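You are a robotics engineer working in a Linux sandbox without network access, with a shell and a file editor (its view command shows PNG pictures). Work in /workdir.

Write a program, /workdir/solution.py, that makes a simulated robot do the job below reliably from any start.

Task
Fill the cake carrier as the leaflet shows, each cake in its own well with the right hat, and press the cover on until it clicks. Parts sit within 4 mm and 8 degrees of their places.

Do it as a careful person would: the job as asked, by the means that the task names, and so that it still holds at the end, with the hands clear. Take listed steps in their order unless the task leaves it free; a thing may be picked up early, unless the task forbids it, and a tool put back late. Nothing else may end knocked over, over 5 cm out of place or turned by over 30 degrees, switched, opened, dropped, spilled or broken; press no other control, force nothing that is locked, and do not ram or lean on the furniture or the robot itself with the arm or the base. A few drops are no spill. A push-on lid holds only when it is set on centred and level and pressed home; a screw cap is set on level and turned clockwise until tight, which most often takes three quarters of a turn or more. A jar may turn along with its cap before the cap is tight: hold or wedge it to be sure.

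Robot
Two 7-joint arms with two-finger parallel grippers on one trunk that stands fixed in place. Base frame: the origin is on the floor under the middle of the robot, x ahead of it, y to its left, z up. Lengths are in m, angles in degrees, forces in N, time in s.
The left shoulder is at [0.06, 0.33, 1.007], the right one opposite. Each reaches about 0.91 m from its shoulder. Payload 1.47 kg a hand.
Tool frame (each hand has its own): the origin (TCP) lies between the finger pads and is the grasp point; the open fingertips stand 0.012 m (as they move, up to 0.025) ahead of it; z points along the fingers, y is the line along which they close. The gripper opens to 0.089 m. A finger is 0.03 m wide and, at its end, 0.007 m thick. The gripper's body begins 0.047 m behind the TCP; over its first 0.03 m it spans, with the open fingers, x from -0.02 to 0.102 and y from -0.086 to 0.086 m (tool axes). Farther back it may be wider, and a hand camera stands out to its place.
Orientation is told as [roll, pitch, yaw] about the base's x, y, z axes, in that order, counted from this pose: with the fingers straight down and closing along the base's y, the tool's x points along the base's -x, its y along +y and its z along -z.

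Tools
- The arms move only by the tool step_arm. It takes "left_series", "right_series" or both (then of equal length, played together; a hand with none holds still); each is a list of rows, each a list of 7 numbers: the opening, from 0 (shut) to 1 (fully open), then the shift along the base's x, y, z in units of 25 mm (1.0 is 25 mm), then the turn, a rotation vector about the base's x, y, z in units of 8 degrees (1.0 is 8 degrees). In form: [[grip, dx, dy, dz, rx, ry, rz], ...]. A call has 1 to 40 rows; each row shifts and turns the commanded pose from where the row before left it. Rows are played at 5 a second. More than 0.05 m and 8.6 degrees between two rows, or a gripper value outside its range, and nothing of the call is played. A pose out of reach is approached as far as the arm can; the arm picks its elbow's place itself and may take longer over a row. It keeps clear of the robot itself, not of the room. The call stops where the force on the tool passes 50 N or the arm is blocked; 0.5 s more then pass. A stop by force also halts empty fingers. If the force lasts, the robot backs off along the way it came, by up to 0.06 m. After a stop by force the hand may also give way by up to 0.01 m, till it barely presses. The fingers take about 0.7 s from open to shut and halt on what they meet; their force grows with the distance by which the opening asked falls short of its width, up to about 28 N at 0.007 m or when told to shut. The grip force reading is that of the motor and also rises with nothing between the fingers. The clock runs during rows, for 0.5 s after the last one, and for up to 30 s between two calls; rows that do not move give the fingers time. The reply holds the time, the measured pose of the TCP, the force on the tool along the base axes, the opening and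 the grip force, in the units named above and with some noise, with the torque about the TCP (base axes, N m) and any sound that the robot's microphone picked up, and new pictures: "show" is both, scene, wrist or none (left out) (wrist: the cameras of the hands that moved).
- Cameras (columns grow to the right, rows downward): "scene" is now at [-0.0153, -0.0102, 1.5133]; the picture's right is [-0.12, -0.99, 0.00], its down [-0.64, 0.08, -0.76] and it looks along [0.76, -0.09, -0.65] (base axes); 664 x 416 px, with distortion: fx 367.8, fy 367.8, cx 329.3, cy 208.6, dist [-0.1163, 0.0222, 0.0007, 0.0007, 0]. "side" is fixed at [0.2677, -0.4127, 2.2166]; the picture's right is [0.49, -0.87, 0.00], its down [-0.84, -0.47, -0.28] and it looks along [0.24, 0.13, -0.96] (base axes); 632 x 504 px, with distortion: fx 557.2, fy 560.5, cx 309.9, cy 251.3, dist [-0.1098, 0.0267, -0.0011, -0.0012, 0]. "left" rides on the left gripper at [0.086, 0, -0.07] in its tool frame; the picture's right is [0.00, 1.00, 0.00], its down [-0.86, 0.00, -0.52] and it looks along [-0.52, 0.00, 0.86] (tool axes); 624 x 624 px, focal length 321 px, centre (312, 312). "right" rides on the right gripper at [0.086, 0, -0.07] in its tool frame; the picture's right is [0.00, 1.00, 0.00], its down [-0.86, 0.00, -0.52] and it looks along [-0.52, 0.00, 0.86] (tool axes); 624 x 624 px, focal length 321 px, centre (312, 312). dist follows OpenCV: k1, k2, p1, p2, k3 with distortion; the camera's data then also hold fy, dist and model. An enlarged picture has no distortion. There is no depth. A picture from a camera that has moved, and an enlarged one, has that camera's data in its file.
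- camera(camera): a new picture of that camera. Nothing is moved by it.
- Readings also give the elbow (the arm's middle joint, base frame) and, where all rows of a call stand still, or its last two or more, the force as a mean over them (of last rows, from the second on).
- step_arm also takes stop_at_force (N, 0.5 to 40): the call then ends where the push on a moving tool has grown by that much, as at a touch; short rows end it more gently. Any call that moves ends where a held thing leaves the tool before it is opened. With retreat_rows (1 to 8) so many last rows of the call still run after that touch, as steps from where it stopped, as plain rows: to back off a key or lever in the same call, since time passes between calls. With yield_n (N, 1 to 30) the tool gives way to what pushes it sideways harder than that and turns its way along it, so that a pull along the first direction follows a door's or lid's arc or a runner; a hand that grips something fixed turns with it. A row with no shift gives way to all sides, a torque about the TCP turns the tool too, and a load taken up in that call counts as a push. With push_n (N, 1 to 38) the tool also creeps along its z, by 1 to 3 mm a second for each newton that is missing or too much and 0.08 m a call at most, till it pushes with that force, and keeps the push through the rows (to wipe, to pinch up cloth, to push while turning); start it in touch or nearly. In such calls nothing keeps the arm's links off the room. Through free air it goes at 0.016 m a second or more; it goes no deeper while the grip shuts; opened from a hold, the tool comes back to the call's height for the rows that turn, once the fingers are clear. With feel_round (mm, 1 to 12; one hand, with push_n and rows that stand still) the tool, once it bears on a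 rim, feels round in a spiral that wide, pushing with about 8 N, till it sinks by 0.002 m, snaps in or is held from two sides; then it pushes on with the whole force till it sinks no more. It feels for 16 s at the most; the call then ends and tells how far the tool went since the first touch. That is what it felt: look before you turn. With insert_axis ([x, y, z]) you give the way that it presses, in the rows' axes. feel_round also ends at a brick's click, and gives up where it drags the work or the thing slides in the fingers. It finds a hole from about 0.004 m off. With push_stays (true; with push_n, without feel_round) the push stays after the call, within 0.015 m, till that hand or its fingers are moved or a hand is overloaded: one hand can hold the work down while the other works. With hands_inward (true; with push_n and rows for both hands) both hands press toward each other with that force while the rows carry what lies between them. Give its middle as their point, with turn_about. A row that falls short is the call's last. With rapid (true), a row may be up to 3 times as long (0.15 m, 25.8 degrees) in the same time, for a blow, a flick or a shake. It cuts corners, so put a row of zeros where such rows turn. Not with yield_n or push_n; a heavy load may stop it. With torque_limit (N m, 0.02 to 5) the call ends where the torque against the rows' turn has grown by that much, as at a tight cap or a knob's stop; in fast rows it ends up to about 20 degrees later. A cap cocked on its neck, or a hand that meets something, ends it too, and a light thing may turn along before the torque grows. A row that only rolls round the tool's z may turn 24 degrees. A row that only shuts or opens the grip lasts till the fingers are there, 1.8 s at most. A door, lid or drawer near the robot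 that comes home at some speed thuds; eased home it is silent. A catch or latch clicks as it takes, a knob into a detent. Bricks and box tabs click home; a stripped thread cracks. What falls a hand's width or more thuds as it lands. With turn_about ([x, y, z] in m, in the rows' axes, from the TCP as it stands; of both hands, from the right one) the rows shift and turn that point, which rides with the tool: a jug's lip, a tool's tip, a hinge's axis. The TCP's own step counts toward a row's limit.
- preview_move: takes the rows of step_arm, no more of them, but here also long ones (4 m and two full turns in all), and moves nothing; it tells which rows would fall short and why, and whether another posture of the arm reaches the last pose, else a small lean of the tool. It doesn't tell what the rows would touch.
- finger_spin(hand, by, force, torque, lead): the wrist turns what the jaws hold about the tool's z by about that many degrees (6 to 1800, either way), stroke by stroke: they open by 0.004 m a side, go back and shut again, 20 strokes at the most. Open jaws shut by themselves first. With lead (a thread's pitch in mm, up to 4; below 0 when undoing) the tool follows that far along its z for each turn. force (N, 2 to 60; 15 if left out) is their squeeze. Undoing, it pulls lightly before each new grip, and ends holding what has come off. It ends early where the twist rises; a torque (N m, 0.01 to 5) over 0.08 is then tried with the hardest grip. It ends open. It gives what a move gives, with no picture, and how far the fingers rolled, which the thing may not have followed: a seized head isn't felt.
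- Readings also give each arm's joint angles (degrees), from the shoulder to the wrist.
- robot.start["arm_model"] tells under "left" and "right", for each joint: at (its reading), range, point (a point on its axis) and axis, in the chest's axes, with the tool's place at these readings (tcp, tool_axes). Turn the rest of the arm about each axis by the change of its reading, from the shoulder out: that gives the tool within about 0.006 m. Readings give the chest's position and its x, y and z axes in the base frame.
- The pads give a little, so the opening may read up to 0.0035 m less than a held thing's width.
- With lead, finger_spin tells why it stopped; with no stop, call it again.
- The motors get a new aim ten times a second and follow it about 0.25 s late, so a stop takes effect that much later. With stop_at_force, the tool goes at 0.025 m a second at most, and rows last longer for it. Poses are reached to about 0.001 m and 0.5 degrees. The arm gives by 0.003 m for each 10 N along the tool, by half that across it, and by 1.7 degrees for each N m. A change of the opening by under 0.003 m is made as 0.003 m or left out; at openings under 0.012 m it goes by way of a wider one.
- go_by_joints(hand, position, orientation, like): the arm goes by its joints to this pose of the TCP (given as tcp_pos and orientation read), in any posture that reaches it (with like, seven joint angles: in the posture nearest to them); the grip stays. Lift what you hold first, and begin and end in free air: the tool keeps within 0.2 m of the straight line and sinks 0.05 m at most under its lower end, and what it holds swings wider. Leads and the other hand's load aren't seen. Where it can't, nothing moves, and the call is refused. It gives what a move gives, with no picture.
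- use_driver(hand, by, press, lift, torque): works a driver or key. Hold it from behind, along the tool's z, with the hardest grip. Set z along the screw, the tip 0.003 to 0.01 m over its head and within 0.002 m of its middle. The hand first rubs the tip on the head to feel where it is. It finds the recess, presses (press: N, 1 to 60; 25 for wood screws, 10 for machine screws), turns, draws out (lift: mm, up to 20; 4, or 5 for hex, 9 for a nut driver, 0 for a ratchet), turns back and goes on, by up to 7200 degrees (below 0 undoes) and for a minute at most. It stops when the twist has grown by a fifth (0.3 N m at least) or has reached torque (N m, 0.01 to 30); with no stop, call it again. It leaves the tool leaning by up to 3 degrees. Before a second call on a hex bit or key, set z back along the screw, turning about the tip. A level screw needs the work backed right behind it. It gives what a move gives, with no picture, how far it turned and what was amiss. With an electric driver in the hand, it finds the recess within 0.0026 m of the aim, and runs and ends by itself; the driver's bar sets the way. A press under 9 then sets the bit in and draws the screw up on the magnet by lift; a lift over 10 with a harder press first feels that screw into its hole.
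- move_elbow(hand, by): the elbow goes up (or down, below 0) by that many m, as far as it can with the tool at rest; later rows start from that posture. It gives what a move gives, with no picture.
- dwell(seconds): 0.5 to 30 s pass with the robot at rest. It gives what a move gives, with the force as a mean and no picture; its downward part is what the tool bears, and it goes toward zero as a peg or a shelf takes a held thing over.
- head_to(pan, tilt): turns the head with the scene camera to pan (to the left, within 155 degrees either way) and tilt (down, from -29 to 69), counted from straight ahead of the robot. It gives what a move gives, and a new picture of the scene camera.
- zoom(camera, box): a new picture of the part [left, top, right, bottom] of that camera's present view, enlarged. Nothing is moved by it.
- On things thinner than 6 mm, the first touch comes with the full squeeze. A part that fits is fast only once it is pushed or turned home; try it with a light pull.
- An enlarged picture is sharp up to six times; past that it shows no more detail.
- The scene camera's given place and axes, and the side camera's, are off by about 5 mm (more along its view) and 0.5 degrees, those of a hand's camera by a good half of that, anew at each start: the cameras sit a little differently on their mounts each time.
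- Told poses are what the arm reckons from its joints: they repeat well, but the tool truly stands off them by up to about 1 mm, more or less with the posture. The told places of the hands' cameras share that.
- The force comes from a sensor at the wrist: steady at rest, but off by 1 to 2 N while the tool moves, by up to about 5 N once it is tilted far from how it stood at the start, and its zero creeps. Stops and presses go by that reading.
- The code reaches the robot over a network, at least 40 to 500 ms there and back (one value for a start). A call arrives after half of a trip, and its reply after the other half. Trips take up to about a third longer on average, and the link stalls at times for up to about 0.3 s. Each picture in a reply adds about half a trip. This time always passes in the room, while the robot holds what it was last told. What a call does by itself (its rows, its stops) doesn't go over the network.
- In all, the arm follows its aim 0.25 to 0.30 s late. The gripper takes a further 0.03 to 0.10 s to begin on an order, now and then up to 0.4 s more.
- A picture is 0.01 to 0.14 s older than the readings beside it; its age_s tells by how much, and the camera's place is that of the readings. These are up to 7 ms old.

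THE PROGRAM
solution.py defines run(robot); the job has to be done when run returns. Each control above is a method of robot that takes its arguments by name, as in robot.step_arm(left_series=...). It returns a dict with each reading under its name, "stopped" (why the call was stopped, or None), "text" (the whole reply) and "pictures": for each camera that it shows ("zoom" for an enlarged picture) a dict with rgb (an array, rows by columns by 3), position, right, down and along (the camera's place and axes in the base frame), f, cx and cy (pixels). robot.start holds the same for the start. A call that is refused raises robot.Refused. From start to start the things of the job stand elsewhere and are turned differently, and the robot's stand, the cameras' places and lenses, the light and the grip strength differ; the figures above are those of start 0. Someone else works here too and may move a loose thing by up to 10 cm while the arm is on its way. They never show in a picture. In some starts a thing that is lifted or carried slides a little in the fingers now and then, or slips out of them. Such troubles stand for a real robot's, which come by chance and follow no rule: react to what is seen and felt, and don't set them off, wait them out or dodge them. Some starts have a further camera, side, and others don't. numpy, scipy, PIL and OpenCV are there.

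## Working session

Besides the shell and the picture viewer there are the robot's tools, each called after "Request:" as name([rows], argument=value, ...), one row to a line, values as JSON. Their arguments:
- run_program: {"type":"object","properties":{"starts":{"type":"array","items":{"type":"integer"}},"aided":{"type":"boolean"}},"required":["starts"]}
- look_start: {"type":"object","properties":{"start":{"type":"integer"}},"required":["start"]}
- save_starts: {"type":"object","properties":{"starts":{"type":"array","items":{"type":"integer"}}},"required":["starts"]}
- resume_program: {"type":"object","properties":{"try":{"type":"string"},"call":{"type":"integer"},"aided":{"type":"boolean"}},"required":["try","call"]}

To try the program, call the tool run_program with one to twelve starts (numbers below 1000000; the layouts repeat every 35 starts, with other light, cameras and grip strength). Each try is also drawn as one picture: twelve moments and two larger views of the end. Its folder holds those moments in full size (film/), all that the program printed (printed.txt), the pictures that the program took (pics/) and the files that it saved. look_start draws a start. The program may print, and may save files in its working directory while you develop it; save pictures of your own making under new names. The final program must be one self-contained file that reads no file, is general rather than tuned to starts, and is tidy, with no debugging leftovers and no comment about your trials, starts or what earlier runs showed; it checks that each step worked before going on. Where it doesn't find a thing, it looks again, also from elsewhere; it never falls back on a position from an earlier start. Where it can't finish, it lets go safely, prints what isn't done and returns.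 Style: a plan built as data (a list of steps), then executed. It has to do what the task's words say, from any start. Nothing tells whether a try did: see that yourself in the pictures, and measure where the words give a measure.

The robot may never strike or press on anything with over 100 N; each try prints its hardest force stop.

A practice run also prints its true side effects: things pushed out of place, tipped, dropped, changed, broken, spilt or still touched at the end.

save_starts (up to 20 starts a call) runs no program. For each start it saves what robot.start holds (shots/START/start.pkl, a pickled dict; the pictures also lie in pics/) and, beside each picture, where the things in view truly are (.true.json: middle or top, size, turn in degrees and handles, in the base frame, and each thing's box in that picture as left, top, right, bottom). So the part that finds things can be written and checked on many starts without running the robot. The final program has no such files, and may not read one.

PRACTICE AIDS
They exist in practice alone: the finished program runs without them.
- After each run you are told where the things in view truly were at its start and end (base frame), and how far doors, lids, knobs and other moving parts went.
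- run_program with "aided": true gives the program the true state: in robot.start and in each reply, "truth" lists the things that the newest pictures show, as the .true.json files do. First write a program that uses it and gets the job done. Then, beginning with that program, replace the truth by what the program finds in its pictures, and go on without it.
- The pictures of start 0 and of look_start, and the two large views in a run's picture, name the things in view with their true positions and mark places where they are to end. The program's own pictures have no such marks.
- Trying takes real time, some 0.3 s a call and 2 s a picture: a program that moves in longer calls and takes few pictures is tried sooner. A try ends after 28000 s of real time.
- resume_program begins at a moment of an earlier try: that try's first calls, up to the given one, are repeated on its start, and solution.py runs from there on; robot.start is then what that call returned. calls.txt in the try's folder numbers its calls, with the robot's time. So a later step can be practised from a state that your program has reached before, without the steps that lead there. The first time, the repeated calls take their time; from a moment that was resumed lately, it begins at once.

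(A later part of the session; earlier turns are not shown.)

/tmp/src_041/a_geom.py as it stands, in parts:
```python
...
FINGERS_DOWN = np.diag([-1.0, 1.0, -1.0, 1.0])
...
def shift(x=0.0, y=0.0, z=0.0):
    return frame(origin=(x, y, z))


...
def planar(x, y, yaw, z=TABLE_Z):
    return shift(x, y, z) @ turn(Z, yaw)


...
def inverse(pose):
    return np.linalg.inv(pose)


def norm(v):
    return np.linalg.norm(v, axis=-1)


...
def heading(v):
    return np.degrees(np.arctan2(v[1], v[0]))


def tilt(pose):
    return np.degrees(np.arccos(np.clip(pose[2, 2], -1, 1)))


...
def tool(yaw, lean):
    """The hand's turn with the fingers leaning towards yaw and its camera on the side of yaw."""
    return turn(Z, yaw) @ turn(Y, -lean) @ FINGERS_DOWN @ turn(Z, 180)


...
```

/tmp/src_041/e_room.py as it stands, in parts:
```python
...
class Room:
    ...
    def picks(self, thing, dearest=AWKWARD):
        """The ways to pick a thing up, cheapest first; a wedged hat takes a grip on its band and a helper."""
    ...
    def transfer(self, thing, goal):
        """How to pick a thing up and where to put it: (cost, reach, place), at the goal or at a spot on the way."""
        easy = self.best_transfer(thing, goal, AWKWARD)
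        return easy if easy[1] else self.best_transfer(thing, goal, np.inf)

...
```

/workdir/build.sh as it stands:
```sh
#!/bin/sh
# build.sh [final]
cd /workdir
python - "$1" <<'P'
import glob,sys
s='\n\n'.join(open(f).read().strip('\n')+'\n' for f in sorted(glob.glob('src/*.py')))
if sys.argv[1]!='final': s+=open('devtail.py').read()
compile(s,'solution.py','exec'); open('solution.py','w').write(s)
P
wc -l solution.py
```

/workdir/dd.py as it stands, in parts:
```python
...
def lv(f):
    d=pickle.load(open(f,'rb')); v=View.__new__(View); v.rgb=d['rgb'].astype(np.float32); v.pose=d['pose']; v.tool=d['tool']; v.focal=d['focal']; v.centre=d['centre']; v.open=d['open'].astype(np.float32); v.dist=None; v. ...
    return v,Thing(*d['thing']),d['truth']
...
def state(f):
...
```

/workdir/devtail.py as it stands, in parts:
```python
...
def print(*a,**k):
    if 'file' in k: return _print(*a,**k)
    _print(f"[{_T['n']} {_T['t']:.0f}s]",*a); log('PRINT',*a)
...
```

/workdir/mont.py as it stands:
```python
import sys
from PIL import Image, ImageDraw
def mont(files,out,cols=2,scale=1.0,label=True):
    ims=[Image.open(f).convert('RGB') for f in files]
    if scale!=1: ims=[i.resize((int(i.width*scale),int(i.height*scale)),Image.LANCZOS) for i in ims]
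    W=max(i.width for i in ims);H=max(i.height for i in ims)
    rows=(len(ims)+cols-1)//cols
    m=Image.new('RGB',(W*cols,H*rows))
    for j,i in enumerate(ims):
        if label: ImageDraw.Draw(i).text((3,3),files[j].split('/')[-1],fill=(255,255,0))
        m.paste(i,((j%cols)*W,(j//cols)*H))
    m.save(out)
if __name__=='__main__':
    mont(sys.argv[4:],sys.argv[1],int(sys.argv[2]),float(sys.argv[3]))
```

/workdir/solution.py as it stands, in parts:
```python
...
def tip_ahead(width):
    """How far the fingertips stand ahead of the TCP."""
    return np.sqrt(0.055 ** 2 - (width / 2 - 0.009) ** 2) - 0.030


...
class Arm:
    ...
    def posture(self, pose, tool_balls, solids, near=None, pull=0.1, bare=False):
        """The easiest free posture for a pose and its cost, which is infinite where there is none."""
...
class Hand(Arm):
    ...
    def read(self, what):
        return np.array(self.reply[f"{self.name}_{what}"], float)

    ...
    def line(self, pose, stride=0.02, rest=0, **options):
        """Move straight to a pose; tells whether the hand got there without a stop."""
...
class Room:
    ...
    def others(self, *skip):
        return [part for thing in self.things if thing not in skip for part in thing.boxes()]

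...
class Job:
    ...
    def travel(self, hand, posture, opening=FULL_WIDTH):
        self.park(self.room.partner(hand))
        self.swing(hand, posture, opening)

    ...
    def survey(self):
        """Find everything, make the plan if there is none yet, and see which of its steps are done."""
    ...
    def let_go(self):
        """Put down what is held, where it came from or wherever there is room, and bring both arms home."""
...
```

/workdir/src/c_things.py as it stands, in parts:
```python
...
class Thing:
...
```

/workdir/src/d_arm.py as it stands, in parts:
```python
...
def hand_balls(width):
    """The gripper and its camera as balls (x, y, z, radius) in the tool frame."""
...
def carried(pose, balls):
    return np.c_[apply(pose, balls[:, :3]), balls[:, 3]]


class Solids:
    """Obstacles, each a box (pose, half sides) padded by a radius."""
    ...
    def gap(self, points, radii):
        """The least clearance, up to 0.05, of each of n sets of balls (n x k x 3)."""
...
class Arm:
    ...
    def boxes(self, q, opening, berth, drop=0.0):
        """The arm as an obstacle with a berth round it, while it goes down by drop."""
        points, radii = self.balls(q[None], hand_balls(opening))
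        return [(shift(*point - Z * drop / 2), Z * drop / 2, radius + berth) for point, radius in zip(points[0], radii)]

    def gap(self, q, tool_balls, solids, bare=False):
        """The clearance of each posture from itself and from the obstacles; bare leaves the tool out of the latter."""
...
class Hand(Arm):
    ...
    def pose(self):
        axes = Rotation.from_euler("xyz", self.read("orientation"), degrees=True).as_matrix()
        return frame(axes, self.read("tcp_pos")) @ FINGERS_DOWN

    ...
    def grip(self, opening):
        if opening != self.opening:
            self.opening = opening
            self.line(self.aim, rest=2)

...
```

View /tmp/m.png

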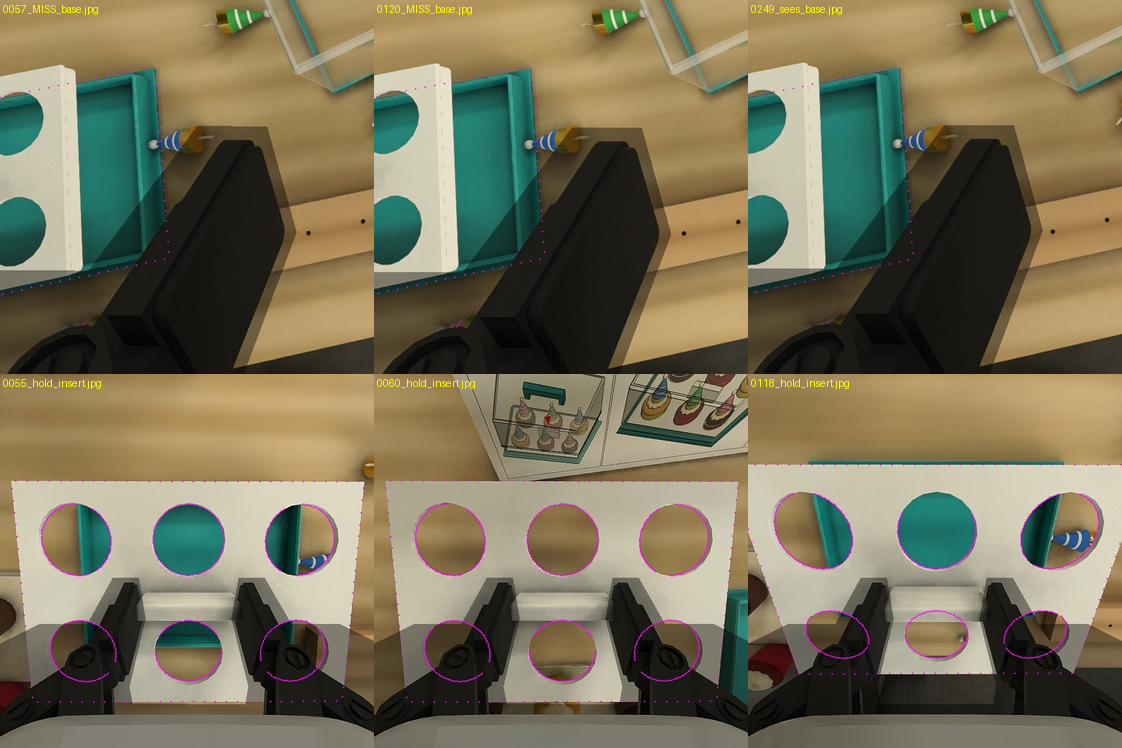

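```bash
cd /workdir && ls -t *.py | head -12 && cat $(ls -t exp*.py | head -1) && grep -n "hold\|does not\|lower short [1-9]" runs/044_start713/log.txt | grep -B3 -A1 "does not\|lower short" | head -40
```

```text
solution.py
a.py
inject2.py
b2.py
t_around.py
gripstats.py
exp3.py
b.py
dd.py
t_sim.py
t_fall.py
devtail.py

def _exp(robot):
    job=Job(robot); job.survey()
    cakes=[t for t in job.loose() if t.kind=='cake']
    R=lambda w,d=(0,0,0):[w/1000/FULL_WIDTH,*(np.array(d)/25).tolist(),0,0,0]
    out={}; tally={}
    for i,th in enumerate(cakes):
        r=job.room.picks(th)[0]; h=r.hand; job.travel(h,r.posture,r.grip.approach)
        if not job.sees(th,job.close_up(h,th)): continue
        f=job.room.reach(h,th,r.grip,job.room.site(th),False,r.pose); ev=f'{th} {th.middle[:2].round(2)} q{th.share:.2f}'
        h.line(shift(z=.08)@f.pose); h.lower(f.pose,3); y=f.pose[:3,1]
        w=[39,43.5,38,43.5,37,43.5][i]
        for k in range(10 if w<40 else 30):
            L=''; n='66' if w<40 else ['53','57','66','76','off','move'][(k*5+i+k//6)%6]
            h.opening=0; h.grip((int(n) if n.isdigit() else 66)/1000)
            if n=='off': h.line(shift(*y*.003*(1 if norm(h.aim[:3,3]-f.pose[:3,3]-y*.0015)>norm(h.aim[:3,3]-f.pose[:3,3]) else -1))@h.aim,rest=1)
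            first=[R(w,(0,0,.5)),R(w,(0,0,.5)),R(w,(0,0,.5))] if n=='move' else [R(w)]*3
            W=[]; z=h.aim
            for rows in (first,[R(w)]*3):
                h.took(robot.step_arm(**{h.name+'_series':rows}),shift(z=sum(x[3] for x in rows)*.025)@h.aim); L+='L'*bool(h.reply['stopped']); W.append(h.read('finger_force'))
            ev+=f" {h.read('finger_force'):.0f}{L}"
            if w>40 and W[1]>.8: tally[n]=tally.get(n,'')+('L' if L else 'x' if abs(W[0]-W[1])>2 else '.')
            h.opening=w/1000; h.line(shift(z=f.pose[2,3]-h.aim[2,3])@h.aim)
        h.grip(.066); h.lift(shift(z=.08)@f.pose); job.sees(th,job.close_up(h,th)); out[w,i]=ev+f' q{th.share:.2f}'
    log('RESULT\n'+'\n'.join(f'{k} {v}' for k,v in sorted(out.items())+sorted(tally.items())))
    job.let_go()
_run=_exp
48:[58 136s]   hold True insert q1.03 at [ 0.61  -0.168  0.844] tilt 1 err [ 0.8 -0.1  0.1] ttilt 0 dyaw -0.1 shift [-0.2 -0.   0.8] [-0.1 -0.3 -0.1] w 0.01 27.6
50:[63 147s]   lower short 1.0 xy [-0.2  0.5] ang 0.3 F [ 0.1 -0.3 -0.6] w 0.01
59:[84 187s]   hold True lemon cake q0.71 at [ 0.638 -0.249  0.845] tilt 1 err [ 0.6 -0.1  1.3] ttilt 1 shift [ 0.7 -0.   1.6] [ 0.2  0.  -0.4] w 0.0428 6.4
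62:[89 198s]   lower short 1.8 xy [ 0.2 -0.5] ang 0.1 F [-0.2  0.   0.5] w 0.0428
71:[110 238s]   hold True red velvet cake q0.76 at [ 0.65  -0.174  0.846] tilt 2 err [1.5 0.6 2.7] ttilt 2 shift [0.9 0.  0.7] [-1.2  0.3 -0.5] w 0.0424 6.9
74:[115 249s]   lower short 2.7 xy [ 0.3 -0.5] ang 0.3 F [-0.1  0.2  0.6] w 0.0424
82:[131 281s]   lower short 1.0 xy [0.1 0.2] ang 0.2 F [-0.1  0.3  0.5] w 0.066
83:[136 289s]   hold True chocolate cake q0.78 at [ 0.557 -0.236  0.844] tilt 1 err [0.3 0.4 1.4] ttilt 1 shift [-0.4  0.1  2.2] [-0.3 -0.4 -1. ] w 0.0428 7.2
85:[141 301s]   lower short 1.3 xy [ 0.6 -0. ] ang 0.3 F [ 0.4 -0.1  2.2] w 0.0428
92:[161 336s]   hold True chocolate cake q0.90 at [ 0.662 -0.099  0.846] tilt 1 err [-0.2 -0.2  1.1] ttilt 1 shift [0.  0.1 1. ] [-1.   0.1 -0.8] w 0.0424 6.6
94:[166 348s]   lower short 1.7 xy [0.4 0.5] ang 0.4 F [0.7 0.3 1.4] w 0.0424
101:[184 380s]   hold True red velvet cake q0.82 at [ 0.57  -0.162  0.845] tilt 0 err [-0.3  0.   1.1] ttilt 1 shift [-0.8  0.1  1.7] [-0.4 -0.3 -0.7] w 0.0424 6.9
103:[189 392s]   lower short 1.0 xy [ 0.1 -0.4] ang 0.1 F [0.5 0.3 0.4] w 0.0424
110:[207 423s]   hold True lemon cake q0.97 at [ 0.583 -0.087  0.846] tilt 1 err [0.3 0.1 1.3] ttilt 1 shift [0.  0.  0.7] [ 0.2 -0.  -1.5] w 0.0428 6.6
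112:[212 434s]   lower short 1.4 xy [ 0.  -0.3] ang 0.1 F [0.7 0.4 2.3] w 0.0428
121:[234 474s]   hold True pink hat q0.62 at [0.687 0.046 0.825] tilt 125 err [ 0.7  0.9 -6.2] ttilt 104 shift [ 2.2 -0.1  5.1] [ 0.  21.4 -0.1] w 0.024 15.6
122:[234 474s] PRINT the pink hat does not go into its place
124:[238 481s]   hold True pink hat q0.72 at [ 0.661 -0.635  0.831] tilt 100 err [ 1.9  4.  -4.8] ttilt 82 shift [-1.4  1.   0.2] [-2.8 -3.3 -2.5] w 0.024 16.0
173:[300 624s]   hold True pink hat q0.66 at [0.686 0.048 0.826] tilt 115 err [ 0.   2.8 -4.3] ttilt 104 shift [-0.4 -0.1  5.1] [ 0.1 11.6  0. ] w 0.0236 12.9
174:[300 624s] PRINT the pink hat does not go into its place
176:[304 629s]   hold True pink hat q0.73 at [ 0.661 -0.637  0.828] tilt 112 err [ 1.9  2.8 -6. ] ttilt 92 shift [1.5 1.  1.9] [-2.9  9.3 -2.9] w 0.0236 13.4
--
242:[412 866s]   hold True green hat q0.96 at [ 0.65  -0.174  0.892] tilt 1 err [ 1.   0.6 -0.2] ttilt 1 shift [-0.3 -0.1  0.8] [-0.4  0.  -0.2] w 0.0236 15.1
253:[439 918s]   hold True blue hat q0.95 at [ 0.637 -0.25   0.893] tilt 0 err [0.8 0.6 0.2] ttilt 0 shift [-0.3 -0.2 -0.2] [-0.6 -0.2  0.2] w 0.0244 15.0
262:[466 969s]   hold True blue hat q0.93 at [ 0.585 -0.086  0.892] tilt 1 err [ 0.7  0.4 -0.3] ttilt 1 shift [-0.3 -0.1  1.2] [ 0.5 -0.3 -0.2] w 0.0244 16.0
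264:[471 980s]   lower short 1.0 xy [-0.3 -0.3] ang 0.5 F [0.3 0.1 0.4] w 0.0244
271:[494 1024s]   hold True green hat q0.73 at [ 0.43  -0.134  0.831] tilt 103 err [0.1 0.4 0.7] ttilt 103 shift [ 0.8  0.1 -0.4] [-0.3 -0.3 -0.6] w 0.024 14.3
277:[513 1067s]   hold True green hat q0.89 at [ 0.573 -0.161  0.891] tilt 2 err [ 0.6 -0.  -0.6] ttilt 2 shift [-0.4  0.3  1.1] [0.5 1.1 1.1] w 0.024 14.4
287:[542 1123s]   hold True pink hat q0.99 at [ 0.431 -0.214  0.832] tilt 102 err [0.9 0.9 1.1] ttilt 102 shift [ 0.6  0.1 -1.2] [-0.3  1.5  0.4] w 0.0024 24.4
293:[561 1165s]   hold True pink hat q0.79 at [ 0.558 -0.237  0.893] tilt 1 err [ 0.4  0.2 -0.3] ttilt 1 shift [ 0.7  0.2 -0.3] [ 0.7 -0.1  0.5] w 0.0244 16.5
295:[566 1177s]   lower short 1.0 xy [0.3 0. ] ang 0.3 F [ 0.2 -0.2  0.1] w 0.0244
320:[591 1222s]   hold True cover q0.83 at [ 0.61  -0.167  0.93 ] tilt 1 err [0.3 0.5 0.7] ttilt 0 dyaw 0.4 shift [ 1.3 -0.2 -0.1] [ 0.1 -0.5  0. ] w 0.016 27.7
324:[596 1235s]   lower short 1.9 xy [0.  0.3] ang 0.3 F [0.1 0.  2.1] w 0.016
```

```bash
cd /workdir && grep -n "transfer\|PRINT\|lower short [3-9]" runs/044_start708/log.txt | grep -A30 "green hat\|pink hat\|blue hat" | cut -c1-170 | head -70
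```

```text
124:[224 427s]   transfer blue hat [ 0.645 -0.388  0.753] 3.3 right lean 92 w0.024 cost 0.4 tool-tilt 10 via [ 0.775 -0.232  0.754]
125:[224 427s]   transfer blue hat [ 0.549 -0.297  0.753] 3.2 right lean 92 w0.024 cost 0.3 tool-tilt 15 via [ 0.775 -0.232  0.754]
126:[224 427s]   transfer blue hat [ 0.549 -0.297  0.753] 3.2 right lean 92 w0.024 cost 0.3 tool-tilt 15 via [ 0.775 -0.232  0.754]
131:[243 473s]   transfer blue hat [ 0.773 -0.236  0.753] 1.1 right lean 66 w0.024 cost 0.6 tool-tilt 37 
140:[271 525s]   transfer pink hat [ 0.59  -0.346  0.753] 2.8 right lean 105 w0.024 cost 0.1 tool-tilt 2 via [ 0.572 -0.305  0.754]
141:[271 525s]   transfer pink hat [ 0.45  -0.366  0.757] 5.6 right lean 92 w0.003 cost 3.3 tool-tilt 12 via [ 0.775 -0.232  0.754]
142:[271 525s]   transfer pink hat [ 0.59  -0.346  0.753] 2.8 right lean 105 w0.024 cost 0.1 tool-tilt 2 via [ 0.572 -0.305  0.754]
147:[288 564s]   transfer pink hat [ 0.572 -0.309  0.753] 0.9 right lean 66 w0.024 cost 0.5 tool-tilt 37 
156:[315 612s]   transfer green hat [ 0.573 -0.553  0.753] 0.8 right lean 66 w0.024 cost 0.3 tool-tilt 37 
157:[315 612s]   transfer green hat [ 0.423 -0.401  0.753] 3.6 left lean 66 w0.024 cost 3.0 tool-tilt 37 
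158:[315 612s]   transfer green hat [ 0.573 -0.553  0.753] 0.8 right lean 66 w0.024 cost 0.3 tool-tilt 37 
167:[343 662s]   transfer green hat [ 0.423 -0.401  0.753] 3.6 right lean 66 w0.024 cost 3.2 tool-tilt 37 
168:[348 672s] PRINT the right arm refused a move: it found no way there; nothing moved
203:[377 731s]   transfer green hat [ 0.423 -0.401  0.753] 2.1 right lean 105 w0.024 cost 0.2 tool-tilt 2 via [ 0.448 -0.42   0.754]
204:[377 731s]   transfer pink hat [ 0.45  -0.366  0.757] 2.2 right lean 92 w0.024 cost 0.3 tool-tilt 12 via [ 0.45  -0.38   0.754]
205:[377 731s]   transfer blue hat [ 0.645 -0.388  0.753] 2.1 right lean 105 w0.024 cost 0.2 tool-tilt 3 via [ 0.649 -0.387  0.754]
207:[377 731s]   transfer green hat [ 0.423 -0.401  0.753] 3.8 right lean 66 w0.024 cost 3.0 tool-tilt 37 
216:[405 786s]   transfer pink hat [ 0.45  -0.366  0.757] 5.9 right lean 92 w0.003 cost 3.5 tool-tilt 12 via [ 0.462 -0.021  0.754]
219:[414 806s]   lower short 4.7 xy [ 0.6 -0.1] ang 0.2 F [0.  0.9 0.1] w 0.0121
220:[415 808s]   transfer pink hat [ 0.449 -0.366  0.753] 5.8 right lean 105 w0.003 cost 3.4 tool-tilt 2 via [ 0.462 -0.021  0.754]
223:[423 824s]   lower short 6.5 xy [0.1 0.4] ang 0.2 F [-0.6  0.5  0.7] w 0.0121
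224:[424 826s]   transfer pink hat [ 0.449 -0.366  0.753] 5.9 right lean 92 w0.003 cost 3.2 tool-tilt 11 via [ 0.462 -0.021  0.754]
228:[432 845s]   lower short 5.2 xy [0.3 0. ] ang 0.4 F [0.  0.9 0.7] w 0.0121
229:[433 847s]   transfer pink hat [ 0.449 -0.367  0.753] 6.1 right lean 105 w0.003 cost 3.7 tool-tilt 2 via [ 0.662 -0.027  0.754]
232:[441 863s]   lower short 7.2 xy [-0.3  0.1] ang 0.3 F [-0.4 -0.2  0.5] w 0.0121
233:[442 865s]   transfer pink hat [ 0.45  -0.367  0.753] 6.3 right lean 92 w0.003 cost 4.3 tool-tilt 11 via [ 0.462 -0.021  0.754]
236:[450 884s]   lower short 5.0 xy [ 0.1 -0.5] ang 0.3 F [-0.3  0.8  0.9] w 0.0121
237:[451 886s] PRINT there is no way to take the pink hat
269:[477 934s]   transfer pink hat [ 0.45  -0.366  0.756] 2.4 right lean 66 w0.024 cost 0.8 tool-tilt 38 via [ 0.45  -0.38   0.754]
270:[477 934s]   transfer blue hat [ 0.645 -0.389  0.753] 2.6 right lean 105 w0.024 cost 1.2 tool-tilt 2 via [ 0.649 -0.387  0.754]
272:[477 934s]   transfer pink hat [ 0.45  -0.366  0.756] 6.5 right lean 92 w0.003 cost 4.4 tool-tilt 12 via [ 0.462 -0.021  0.754]
275:[486 955s]   lower short 5.4 xy [ 0.5 -0. ] ang 0.2 F [0.4 0.9 0.6] w 0.0121
276:[487 957s]   transfer pink hat [ 0.45  -0.367  0.753] 6.5 right lean 105 w0.003 cost 4.6 tool-tilt 2 via [ 0.462 -0.021  0.754]
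279:[495 975s]   lower short 6.9 xy [ 0.1 -0.2] ang 0.2 F [0.  0.2 0.8] w 0.0121
280:[496 978s]   transfer pink hat [ 0.449 -0.366  0.753] 6.5 right lean 105 w0.003 cost 4.4 tool-tilt 2 via [ 0.662 -0.027  0.754]
283:[504 996s]   lower short 7.1 xy [0.  0.4] ang 0.1 F [0.1 0.1 0.7] w 0.0121
284:[505 998s]   transfer pink hat [ 0.45  -0.367  0.753] 6.7 right lean 92 w0.003 cost 5.2 tool-tilt 11 via [ 0.462 -0.021  0.754]
287:[513 1017s]   lower short 4.9 xy [ 0.1 -0.1] ang 0.1 F [0.2 0.8 0.9] w 0.0121
288:[514 1020s]   transfer pink hat [ 0.449 -0.366  0.753] 6.7 left lean 120 w0.003 cost 4.7 tool-tilt 17 via [ 0.462 -0.021  0.754]
291:[526 1044s]   lower short 9.8 xy [0.4 0.2] ang 0.0 F [-0.5  0.6  0.9] w 0.0121
292:[527 1047s] PRINT there is no way to take the pink hat
325:[552 1097s]   transfer pink hat [ 0.45  -0.365  0.753] 2.8 right lean 72 w0.024 cost 1.4 tool-tilt 32 via [ 0.45  -0.38   0.754]
326:[552 1097s]   transfer blue hat [ 0.645 -0.388  0.753] 2.9 right lean 120 w0.024 cost 1.7 tool-tilt 17 via [ 0.649 -0.387  0.754]
328:[552 1097s]   transfer pink hat [ 0.45  -0.365  0.753] 7.0 right lean 105 w0.003 cost 5.4 tool-tilt 1 via [ 0.462 -0.021  0.754]
331:[561 1118s]   lower short 6.7 xy [-0.1 -0.2] ang 0.2 F [ 0.1 -0.4  1.1] w 0.0117
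332:[562 1120s]   transfer pink hat [ 0.449 -0.366  0.753] 6.8 right lean 120 w0.003 cost 4.7 tool-tilt 17 via [0.663 0.012 0.754]
336:[571 1141s]   transfer pink hat [ 0.45  -0.367  0.753] 7.0 left lean 120 w0.003 cost 5.1 tool-tilt 17 via [ 0.462 -0.021  0.754]
339:[583 1169s]   lower short 9.9 xy [-0.1  0.2] ang 0.2 F [-0.1  0.6  0.8] w 0.0117
340:[584 1171s]   transfer pink hat [ 0.45  -0.366  0.753] 7.1 right lean 92 w0.003 cost 5.2 tool-tilt 11 via [ 0.462 -0.021  0.754]
343:[596 1196s]   lower short 5.1 xy [ 0.4 -0.1] ang 0.4 F [0.2 0.9 0.8] w 0.0125
344:[597 1198s]   transfer pink hat [ 0.45  -0.367  0.753] 7.3 right lean 92 w0.003 cost 5.8 tool-tilt 11 via [ 0.462 -0.021  0.754]
348:[605 1217s]   lower short 4.9 xy [ 0.2 -0.2] ang 0.3 F [0.3 0.6 1. ] w 0.0125
349:[606 1220s] PRINT there is no way to take the pink hat
381:[631 1273s]   transfer pink hat [ 0.45  -0.366  0.756] 2.9 right lean 66 w0.024 cost 1.8 tool-tilt 38 via [ 0.45  -0.38   0.754]
382:[631 1273s]   transfer blue hat [ 0.645 -0.388  0.753] 3.2 right lean 120 w0.024 cost 2.3 tool-tilt 18 via [ 0.649 -0.387  0.754]
384:[631 1273s]   transfer pink hat [ 0.45  -0.366  0.756] 7.4 left lean 135 w0.003 cost 5.4 tool-tilt 32 via [ 0.462 -0.021  0.754]
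390:[653 1321s]   transfer pink hat [ 0.46  -0.025  0.753] 1.8 left lean 66 w0.024 cost 0.9 tool-tilt 37 
399:[678 1365s]   transfer blue hat [ 0.645 -0.388  0.753] 3.2 right lean 92 w0.024 cost 0.4 tool-tilt 10 via [ 0.572 -0.305  0.754]
404:[698 1410s]   transfer blue hat [ 0.575 -0.309  0.753] 1.3 right lean 66 w0.024 cost 0.5 tool-tilt 37 
428:[729 1462s]   transfer cover [ 0.855 -0.462  0.796] 1.3 right lean 30 w0.016 cost 0.6 tool-tilt 30 
442:[752 1512s] PRINT The carrier is filled and its cover has clicked home.
```

```bash
cd /workdir && sed -n 216,224p runs/044_start708/log.txt | cut -c1-200; python mont.py /tmp/m.png 3 0.7 $(ls runs/044_start708/v/04[0-3]*pink_hat.jpg | head -6); ls runs/044_start708/st
```

```text
[405 786s]   transfer pink hat [ 0.45  -0.366  0.757] 5.9 right lean 92 w0.003 cost 3.5 tool-tilt 12 via [ 0.462 -0.021  0.754]
[410 795s]   sees True pink hat q0.79 at [ 0.451 -0.376  0.751] tilt 103 err [-1.   0.5  0.5] ttilt 103
[414 806s]   ! step_arm stopped in row 20 (right hand): the force on the tool changed by as much as was asked; the commanded pose now  [] [[-0.3, 0.4, 0.1], [0.0, 0.9, 0.1]]
[414 806s]   lower short 4.7 xy [ 0.6 -0.1] ang 0.2 F [0.  0.9 0.1] w 0.0121
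[415 808s]   transfer pink hat [ 0.449 -0.366  0.753] 5.8 right lean 105 w0.003 cost 3.4 tool-tilt 2 via [ 0.462 -0.021  0.754]
[419 813s]   sees True pink hat q0.79 at [ 0.451 -0.376  0.751] tilt 103 err [-1.1  0.7  0.5] ttilt 103
[423 824s]   ! step_arm stopped in row 18 (right hand): the force on the tool changed by as much as was asked; the commanded pose now  [] [[-0.2, 0.3, 0.0], [-0.6, 0.5, 0.7]]
[423 824s]   lower short 6.5 xy [0.1 0.4] ang 0.2 F [-0.6  0.5  0.7] w 0.0121
[424 826s]   transfer pink hat [ 0.449 -0.366  0.753] 5.9 right lean 92 w0.003 cost 3.2 tool-tilt 11 via [ 0.462 -0.021  0.754]
0045_insert.pkl
0071_cake.pkl
0099_cake.pkl
0125_cake.pkl
0151_cake.pkl
0178_cake.pkl
0201_cake.pkl
0224_hat.pkl
0271_hat.pkl
0315_hat.pkl
0343_hat.pkl
0377_hat.pkl
0405_hat.pkl
0477_hat.pkl
0552_hat.pkl
0631_hat.pkl
0678_hat.pkl
0729_cover.pkl
```

View /tmp/m.png

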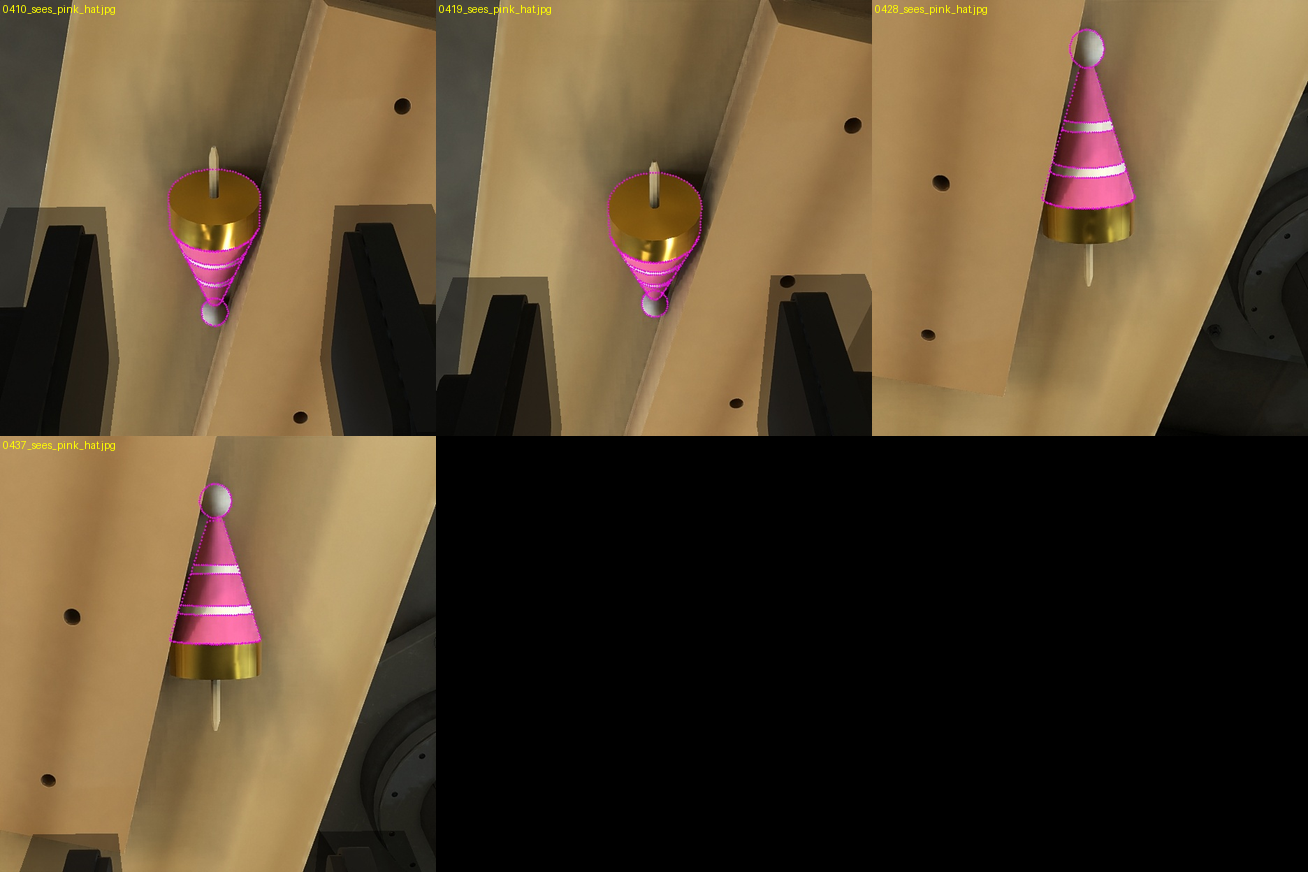

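```bash
cd /workdir && cat > a.py <<'E'
from dd import *
job=state('runs/044_start708/st/0405_hat.pkl'); room=job.room
v,hat,T=lv('runs/044_start708/v/0410_sees_pink_hat.pkl')
tb=[t for t in T if 'block' in t['name']][0]; print(tb)
block=next(t for t in room.things if t.kind=='block'); print(block.pose[:3,3],heading(block.pose[:,0]))
h=min((t for t in room.things if t.kind=='hat'),key=lambda t:norm(t.middle-hat.middle)); h.pose=hat.pose
true=Solids(Thing('block','',planar(*tb['centre'][:2],tb['yaw'])).boxes())
for p in room.picks(h)[:10]:
    b=carried(p.pose,hand_balls(p.grip.approach))
    print(p.hand.name,round(tilt(p.grip.pose@FINGERS_DOWN)),p.grip.width,round(p.cost,1),'gap',round(room.gap(b,h)*1000,1),'true',[round(true.gap((b[:,:3]+Z*d/1000)[None],b[:,3])[0]*1000,1) for d in(0,3,6,9)], 'hat gap',round(Solids(h.boxes()[:1]).gap(b[None,:,:3],b[:,3])[0]*1000,1))
print(room.transfer(h,None)[1].grip.width)
E
python a.py; grep -n "block" runs/044_start708/log.txt | cut -c1-150
```

```text
{'name': 'pick block', 'centre': [0.484, -0.445, 0.752], 'size': [0.28, 0.05, 0.024], 'yaw': -93.0, 'tilt': 0, 'foot_top_z': [0.74, 0.764]}
[ 0.4834 -0.443   0.74  ] 87.37315874800589
right 92 0.003 3.1 gap 2.4 true [np.float64(3.7), np.float64(3.7), np.float64(3.8), np.float64(3.8)] hat gap -1.7
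right 105 0.003 3.1 gap 2.2 true [np.float64(3.5), np.float64(3.5), np.float64(3.5), np.float64(3.5)] hat gap -2.8
right 105 0.003 3.1 gap 2.2 true [np.float64(3.5), np.float64(3.5), np.float64(3.5), np.float64(3.5)] hat gap -2.8
right 92 0.003 3.2 gap 2.4 true [np.float64(3.7), np.float64(3.7), np.float64(3.8), np.float64(3.8)] hat gap -1.7
right 92 0.003 3.3 gap 2.3 true [np.float64(3.6), np.float64(3.7), np.float64(3.7), np.float64(3.7)] hat gap -2.4
right 92 0.003 3.4 gap 2.3 true [np.float64(3.6), np.float64(3.7), np.float64(3.7), np.float64(3.7)] hat gap -2.4
right 120 0.003 3.4 gap 2.0 true [np.float64(3.3), np.float64(3.3), np.float64(3.3), np.float64(3.3)] hat gap -3.7
right 105 0.003 3.5 gap 2.2 true [np.float64(3.5), np.float64(3.5), np.float64(3.5), np.float64(3.7)] hat gap -2.7
right 105 0.003 3.6 gap 2.2 true [np.float64(3.5), np.float64(3.5), np.float64(3.5), np.float64(3.7)] hat gap -2.7
right 120 0.003 3.8 gap 2.3 true [np.float64(3.6), np.float64(3.6), np.float64(3.6), np.float64(4.3)] hat gap -2.8
0.003
7:[11 24s]   guesses block [([0.484, -0.443, 0.752], 0.7)]
8:[11 24s]   found block q0.70 at [ 0.484 -0.443  0.752] tilt 0
173:[360 693s]   guesses block [([0.483, -0.443, 0.752], 0.66)]
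174:[360 693s]   found block q0.66 at [ 0.483 -0.443  0.752] tilt 0
242:[463 905s]   guesses block [([0.484, -0.444, 0.752], 0.69)]
243:[463 905s]   found block q0.69 at [ 0.484 -0.444  0.752] tilt 0
297:[539 1066s]   guesses block [([0.484, -0.443, 0.752], 0.58)]
298:[539 1066s]   found block q0.58 at [ 0.484 -0.443  0.752] tilt 0
354:[617 1238s]   guesses block [([0.484, -0.443, 0.752], 0.68)]
355:[617 1238s]   found block q0.68 at [ 0.484 -0.443  0.752] tilt 0
```

```bash
cd /workdir && cat src/a_geom.py | sed -n 1,98p && cat > exp5.py <<'E'

def _exp(robot):
    job=Job(robot); job.survey(); room=job.room; h=job.hands['right']
    for yaw,name in ((90,'thick'),(0,'wide')):
      for w in ((0.012,0.038) if yaw else (0.012,)):
        tip=tip_ahead(w)
        P=lambda x,z: room.table@shift(x,-0.15,z+tip)@tool(yaw,0)
        q,c=h.posture(P(-0.07,0.12),hand_balls(w),Solids(room.boxes(h)+room.others()))
        job.travel(h,q,w); out=[]
        for d in (3,6,9,12,15,18,21,24,28,32):
            h.line(P(-0.07,-d/1000),0.01,rest=2,stop_at_force=4)
            h.line(P(-0.04-w/2+0.02-d/1500,-d/1000),0.005,rest=2,stop_at_force=3)
            h.line(P(0.0,-d/1000),0.001,rest=1,stop_at_force=2)
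            h.line(h.aim,rest=3)
            L=(inverse(room.table)@h.pose)[:3,3]; out.append(f"{(tip-L[2])*1000:.1f}:{(-L[0]-(w/2 if yaw else 0))*1000:.1f}({h.read('contact_force')[0]:.1f})")
            h.line(P(-0.07,-d/1000),0.01)
        print(name,w,' '.join(out)); h.line(P(-0.07,0.12))
    job.let_go()
_run=_exp
E
./build.sh && cat exp5.py >> solution.py
```

```text
"""Fill a cake carrier as its leaflet shows and press the cover on.

Poses are 4 x 4 matrices in the base frame, lengths are in m and angles in degrees.
"""
import copy
import functools
import itertools
from dataclasses import dataclass, field, replace

import cv2
import numpy as np
from scipy.spatial.transform import Rotation

# ---------------------------------------------------------------- geometry

X, Y, Z = np.eye(3)
TABLE_Z = 0.74
FINGERS_DOWN = np.diag([-1.0, 1.0, -1.0, 1.0])


def frame(axes=np.eye(3), origin=(0, 0, 0)):
    pose = np.eye(4)
    pose[:3, :3], pose[:3, 3] = axes, origin
    return pose


def shift(x=0.0, y=0.0, z=0.0):
    return frame(origin=(x, y, z))


def turn(axis, degrees):
    return frame(Rotation.from_rotvec(np.asarray(axis) * degrees, degrees=True).as_matrix())


def planar(x, y, yaw, z=TABLE_Z):
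    return shift(x, y, z) @ turn(Z, yaw)


@functools.cache
def symmetries(count):
    return np.array([turn(Z, 360 * k / count) for k in range(count)])


def apply(pose, points):
    """Points (n x 3) carried by one pose or by a stack of poses."""
    return np.asarray(points, float) @ np.swapaxes(pose[..., :3, :3], -1, -2) + pose[..., None, :3, 3]


def inverse(pose):
    return np.linalg.inv(pose)


def norm(v):
    return np.linalg.norm(v, axis=-1)


def unit(v):
    return v / norm(v)[..., None]


def heading(v):
    return np.degrees(np.arctan2(v[1], v[0]))


def tilt(pose):
    return np.degrees(np.arccos(np.clip(pose[2, 2], -1, 1)))


def angle(a, b):
    """The turn between poses, or between a stack of poses and one."""
    trace = (a[..., :3, :3] * b[:3, :3]).sum((-1, -2))
    return np.degrees(np.arccos(np.clip((trace - 1) / 2, -1, 1)))


def squared(pose):
    """The pose turned about its own z till its y is level."""
    return planar(*pose[:2, 3], heading(pose[:, 2]), pose[2, 3]) @ turn(Y, tilt(pose))


def tool(yaw, lean):
    """The hand's turn with the fingers leaning towards yaw and its camera on the side of yaw."""
    return turn(Z, yaw) @ turn(Y, -lean) @ FINGERS_DOWN @ turn(Z, 180)


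def grid(xs, ys, zs):
    return np.array(list(itertools.product(*map(np.atleast_1d, (xs, ys, zs)))), float)


def ring(radius, z, count=24):
    a = np.arange(count) * 2 * np.pi / count
    return np.stack([radius * np.cos(a), radius * np.sin(a), np.full(count, z)], 1)


def outline(a, b, z, step=0.03):
    """Points round a rectangle with the half sides a and b."""
    xs, ys = (np.linspace(-h, h, int(2 * h / step) + 2) for h in (a, b))
    return np.vstack([grid(xs, (-b, b), z), grid((-a, a), ys[1:-1], z)])

2056 solution.py
```

Request:
run_program(starts=[708], aided=true)

```text
start 708: the program ran to its end; ended at 606 s after 213 calls; force stops 0; side effects: none; picture: runs/048_start708/film.png
truly, at the start (base frame, m): teal carrier base middle [0.599, -0.162, 0.751], turned 157.0 degrees; white six well insert middle [0.735, 0.137, 0.761], turned -87.0 degrees; lemon bite cake middle [0.579, 0.175, 0.767], turned -92.0 degrees; blue hat pick middle [0.634, -0.391, 0.751], turned 94.0 degrees; red velvet bite cake middle [0.526, 0.363, 0.763], turned -70.0 degrees; green hat pick middle [0.58, -0.546, 0.751], turned -55.0 degrees; chocolate bite cake middle [0.63, 0.323, 0.765], turned -6.0 degrees; pink hat pick middle [0.452, -0.377, 0.75], turned -136.0 degrees; chocolate bite cake middle [0.576, 0.087, 0.767], turned -92.0 degrees; pink hat pick middle [0.581, -0.352, 0.751], turned 112.0 degrees; red velvet bite cake middle [0.494, 0.09, 0.767], turned -92.0 degrees; green hat pick middle [0.413, -0.398, 0.75], turned 117.0 degrees; lemon bite cake middle [0.483, 0.191, 0.767], turned -12.0 degrees; blue hat pick middle [0.545, -0.288, 0.75], turned 28.0 degrees; clear carrier cover middle [0.852, -0.465, 0.811], turned 7.0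 degrees; small baking sheet middle [0.538, 0.176, 0.742], turned -92.0 degrees
truly, at the end (base frame, m): teal carrier base middle [0.599, -0.162, 0.751], turned 157.0 degrees; white six well insert middle [0.735, 0.137, 0.761], turned -87.0 degrees; lemon bite cake middle [0.579, 0.175, 0.767], turned -92.0 degrees; blue hat pick middle [0.634, -0.391, 0.751], turned 94.0 degrees; red velvet bite cake middle [0.526, 0.363, 0.763], turned -70.0 degrees; green hat pick middle [0.58, -0.546, 0.751], turned -55.0 degrees; chocolate bite cake middle [0.63, 0.323, 0.765], turned -6.0 degrees; pink hat pick middle [0.452, -0.377, 0.75], turned -136.0 degrees; chocolate bite cake middle [0.576, 0.087, 0.767], turned -92.0 degrees; pink hat pick middle [0.581, -0.352, 0.751], turned 112.0 degrees; red velvet bite cake middle [0.494, 0.09, 0.767], turned -92.0 degrees; green hat pick middle [0.413, -0.398, 0.75], turned 117.0 degrees; lemon bite cake middle [0.483, 0.191, 0.767], turned -12.0 degrees; blue hat pick middle [0.545, -0.288, 0.75], turned 28.0 degrees; clear carrier cover middle [0.852, -0.465, 0.811], turned 7.0 degrees; pick block middle [0.484, -0.445, 0.752], turned -93.0 degrees
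[104 279s] thick 0.012 3.4:-6.1(-0.1) 6.2:-6.4(0.0) 9.4:-6.1(0.2) 12.8:-5.7(0.2) 15.6:-6.1(0.1) 18.8:-6.4(-1.7) 21.6:-5.1(0.4) 24.5:-6.0(0.2) 28.5:-4.6(0.4) 32.9:-3.7(0.3)
[157 430s] thick 0.038 3.9:-13.4(-1.2) 6.2:-12.6(-0.7) 9.0:-6.0(-0.1) 12.2:-5.8(-0.4) 15.0:-5.9(-0.6) 17.4:-6.0(-0.2) 20.5:-5.8(-0.8) 24.3:-5.8(-0.8) 28.0:-5.9(-0.5) 32.4:-5.8(-0.6)
[210 598s] wide 0.012 3.5:-0.5(-0.3) 6.2:-0.0(-0.2) 9.5:-0.3(-0.6) 12.4:0.1(-0.3) 15.6:-0.5(-0.4) 18.7:-0.2(-0.3) 21.4:0.8(-0.2) 24.8:-0.4(-0.5) 28.2:1.6(-0.4) 33.0:2.4(-0.3)
calls 213 sim 606s real 379s cpu 23s mem 309
```

```bash
cd /workdir && ./build.sh final >/dev/null; for f in runs/0[234]*/log.txt; do awk -v f=$f '/transfer/{t=$0} /lower short/{ if (t ~ /w0.003/) {split(t,a,"] "); print substr(f,6,14), a[3], "|", $5, $(NF)}; t=""}' $f; done | cut -c1-150 | sed 's/via.*|/|/'
```

```text
020_start3/log 5.8 right lean 120 w0.003 cost 3.1 tool-tilt 33 | 0.5 0.012
020_start3/log 5.0 right lean 105 w0.003 cost 2.3 tool-tilt 2 | 0.4 0.012
021_start11/lo 5.1 right lean 105 w0.003 cost 2.3 tool-tilt 2 | 0.4 0.0125
021_start2/log 5.4 right lean 92 w0.003 cost 2.4 tool-tilt 15 | 0.9 0.0119
021_start9/log 5.2 right lean 120 w0.003 cost 2.9 tool-tilt 18 | 1.2 0.012
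024_start11/lo 5.1 right lean 105 w0.003 cost 2.3 tool-tilt 2 | 0.5 0.0115
024_start13/lo 6.5 right lean 105 w0.003 cost 5.3 tool-tilt 29 | 1.0 0.0124
024_start14/lo 5.0 right lean 105 w0.003 cost 2.2 tool-tilt 2 | -2.0 0.0116
024_start8/log 6.1 right lean 92 w0.003 cost 3.6 tool-tilt 11 | 2.5 0.0121
024_start8/log 6.2 right lean 92 w0.003 cost 3.6 tool-tilt 11 | 2.3 0.0117
024_start8/log 7.0 right lean 105 w0.003 cost 5.0 tool-tilt 29 | 0.9 0.0117
025_start12/lo 5.7 left lean 105 w0.003 cost 3.6 tool-tilt 39 | -0.2 0.0119
030_start13/lo 6.6 right lean 92 w0.003 cost 4.8 tool-tilt 22 | 12.0 0.0115
030_start13/lo 6.7 right lean 105 w0.003 cost 4.6 tool-tilt 20 | 17.8 0.0124
030_start13/lo 6.8 right lean 92 w0.003 cost 4.4 tool-tilt 23 | 0.3 0.0124
030_start2/log 4.6 right lean 120 w0.003 cost 3.0 tool-tilt 0 | 14.8 0.0119
030_start2/log 4.8 right lean 120 w0.003 cost 3.3 tool-tilt 3 | 15.6 0.0115
030_start2/log 4.9 right lean 120 w0.003 cost 3.4 tool-tilt 4 | 16.4 0.0115
030_start2/log 5.3 right lean 105 w0.003 cost 4.4 tool-tilt 21 | 9.8 0.0122
030_start2/log 5.5 right lean 92 w0.003 cost 4.2 tool-tilt 9 | -0.1 0.0122
030_start3/log 5.1 right lean 105 w0.003 cost 2.3 tool-tilt 2 | 0.9 0.0123
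030_start4/log 6.1 right lean 105 w0.003 cost 3.2 tool-tilt 29 | 0.7 0.0123
030_start9/log 5.6 right lean 105 w0.003 cost 3.3 tool-tilt 10 | 31.2 0.0124
030_start9/log 5.8 right lean 120 w0.003 cost 3.5 tool-tilt 17 | 0.3 0.0124
031_start12/lo 6.0 left lean 92 w0.003 cost 3.9 tool-tilt 41 | 0.1 0.0116
031_start2/log 4.9 right lean 120 w0.003 cost 3.5 tool-tilt 1 | 12.0 0.0122
031_start2/log 4.9 right lean 105 w0.003 cost 3.7 tool-tilt 21 | 9.3 0.0122
031_start2/log 5.4 right lean 120 w0.003 cost 4.5 tool-tilt 1 | 13.1 0.0122
031_start2/log 5.9 right lean 120 w0.003 cost 5.3 tool-tilt 34 | 8.6 0.0122
031_start2/log 5.2 right lean 92 w0.003 cost 4.1 tool-tilt 14 | 0.9 0.0119
031_start2/log 5.6 right lean 92 w0.003 cost 2.4 tool-tilt 15 | -0.3 0.0122
031_start9/log 5.5 right lean 105 w0.003 cost 3.1 tool-tilt 10 | 31.2 0.0124
031_start9/log 5.7 right lean 120 w0.003 cost 3.2 tool-tilt 17 | 0.2 0.0124
037_start12/lo 5.7 left lean 105 w0.003 cost 3.6 tool-tilt 39 | -1.5 0.0119
037_start2/log 5.6 right lean 92 w0.003 cost 2.4 tool-tilt 15 | 0.1 0.0119
039_start23/lo 5.3 right lean 105 w0.003 cost 2.3 tool-tilt 3 | 0.6 0.0124
039_start24/lo 5.1 right lean 105 w0.003 cost 2.2 tool-tilt 3 | -0.0 0.0116
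040_start12/lo 5.7 left lean 105 w0.003 cost 3.6 tool-tilt 39 | 0.5 0.0119
040_start23/lo 5.3 right lean 105 w0.003 cost 2.3 tool-tilt 2 | 0.4 0.0116
040_start24/lo 5.2 right lean 105 w0.003 cost 2.4 tool-tilt 10 | 0.8 0.0125
044_start708/l 5.9 right lean 92 w0.003 cost 3.5 tool-tilt 12 | 4.7 0.0121
044_start708/l 5.8 right lean 105 w0.003 cost 3.4 tool-tilt 2 | 6.5 0.0121
044_start708/l 5.9 right lean 92 w0.003 cost 3.2 tool-tilt 11 | 5.2 0.0121
044_start708/l 6.1 right lean 105 w0.003 cost 3.7 tool-tilt 2 | 7.2 0.0121
044_start708/l 6.3 right lean 92 w0.003 cost 4.3 tool-tilt 11 | 5.0 0.0121
044_start708/l 6.5 right lean 92 w0.003 cost 4.4 tool-tilt 12 | 5.4 0.0121
044_start708/l 6.5 right lean 105 w0.003 cost 4.6 tool-tilt 2 | 6.9 0.0121
044_start708/l 6.5 right lean 105 w0.003 cost 4.4 tool-tilt 2 | 7.1 0.0121
044_start708/l 6.7 right lean 92 w0.003 cost 5.2 tool-tilt 11 | 4.9 0.0121
044_start708/l 6.7 left lean 120 w0.003 cost 4.7 tool-tilt 17 | 9.8 0.0121
044_start708/l 7.0 right lean 105 w0.003 cost 5.4 tool-tilt 1 | 6.7 0.0117
044_start708/l 6.8 right lean 120 w0.003 cost 4.7 tool-tilt 17 | 10.1 0.0117
044_start708/l 7.0 left lean 120 w0.003 cost 5.1 tool-tilt 17 | 9.9 0.0117
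044_start708/l 7.1 right lean 92 w0.003 cost 5.2 tool-tilt 11 | 5.1 0.0125
044_start708/l 7.3 right lean 92 w0.003 cost 5.8 tool-tilt 11 | 4.9 0.0125
044_start708/l 7.4 left lean 135 w0.003 cost 5.4 tool-tilt 32 | 0.7 0.0117
044_start711/l 5.2 right lean 105 w0.003 cost 2.4 tool-tilt 3 | 0.5 0.0115
044_start713/l 6.7 right lean 105 w0.003 cost 5.4 tool-tilt 29 | 0.5 0.0116
```

```bash
cd /workdir && cat > exp5.py <<'E'

def _exp(robot):
    job=Job(robot); job.survey(); room=job.room; h=job.hands['right']; w=0.038; tip=tip_ahead(w)
    for yaw,ds in ((90,(3,5,6.5,8,10,14,32,38,44)),(70,(4,8,11,20,32)),(50,(4,8,11,20,32)),(25,(4,11,32)),(0,(4,11,32)),(110,(4,8,11,20)),(130,(4,8,11,20))):
        P=lambda x,z: room.table@shift(x,-0.15,z+tip)@tool(yaw,0)
        q,c=h.posture(P(-0.07,0.12),hand_balls(w),Solids(room.boxes(h)+room.others()))
        job.travel(h,q,w); out=[]; s=w/2*np.sin(np.radians(yaw))
        for d in ds:
            back=-0.008-s-0.022*(d>32)
            h.line(P(back,-d/1000),0.01,rest=2,stop_at_force=4)
            ok=h.line(P(back+0.024+0.012*(d>32),-d/1000),0.001,rest=1,stop_at_force=2)
            L=(inverse(room.table)@h.pose)[:3,3]; out.append(f"{(tip-L[2])*1000:.1f}:{(-L[0]-s)*1000:.1f}"+'?'*ok)
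            h.line(P(back-0.022*(d==32),-d/1000),0.01)
        print(yaw,' '.join(out)); h.line(P(-0.07,0.12))
    job.let_go()
_run=_exp
E
./build.sh && cat exp5.py >> solution.py
```

```text
2056 solution.py
```

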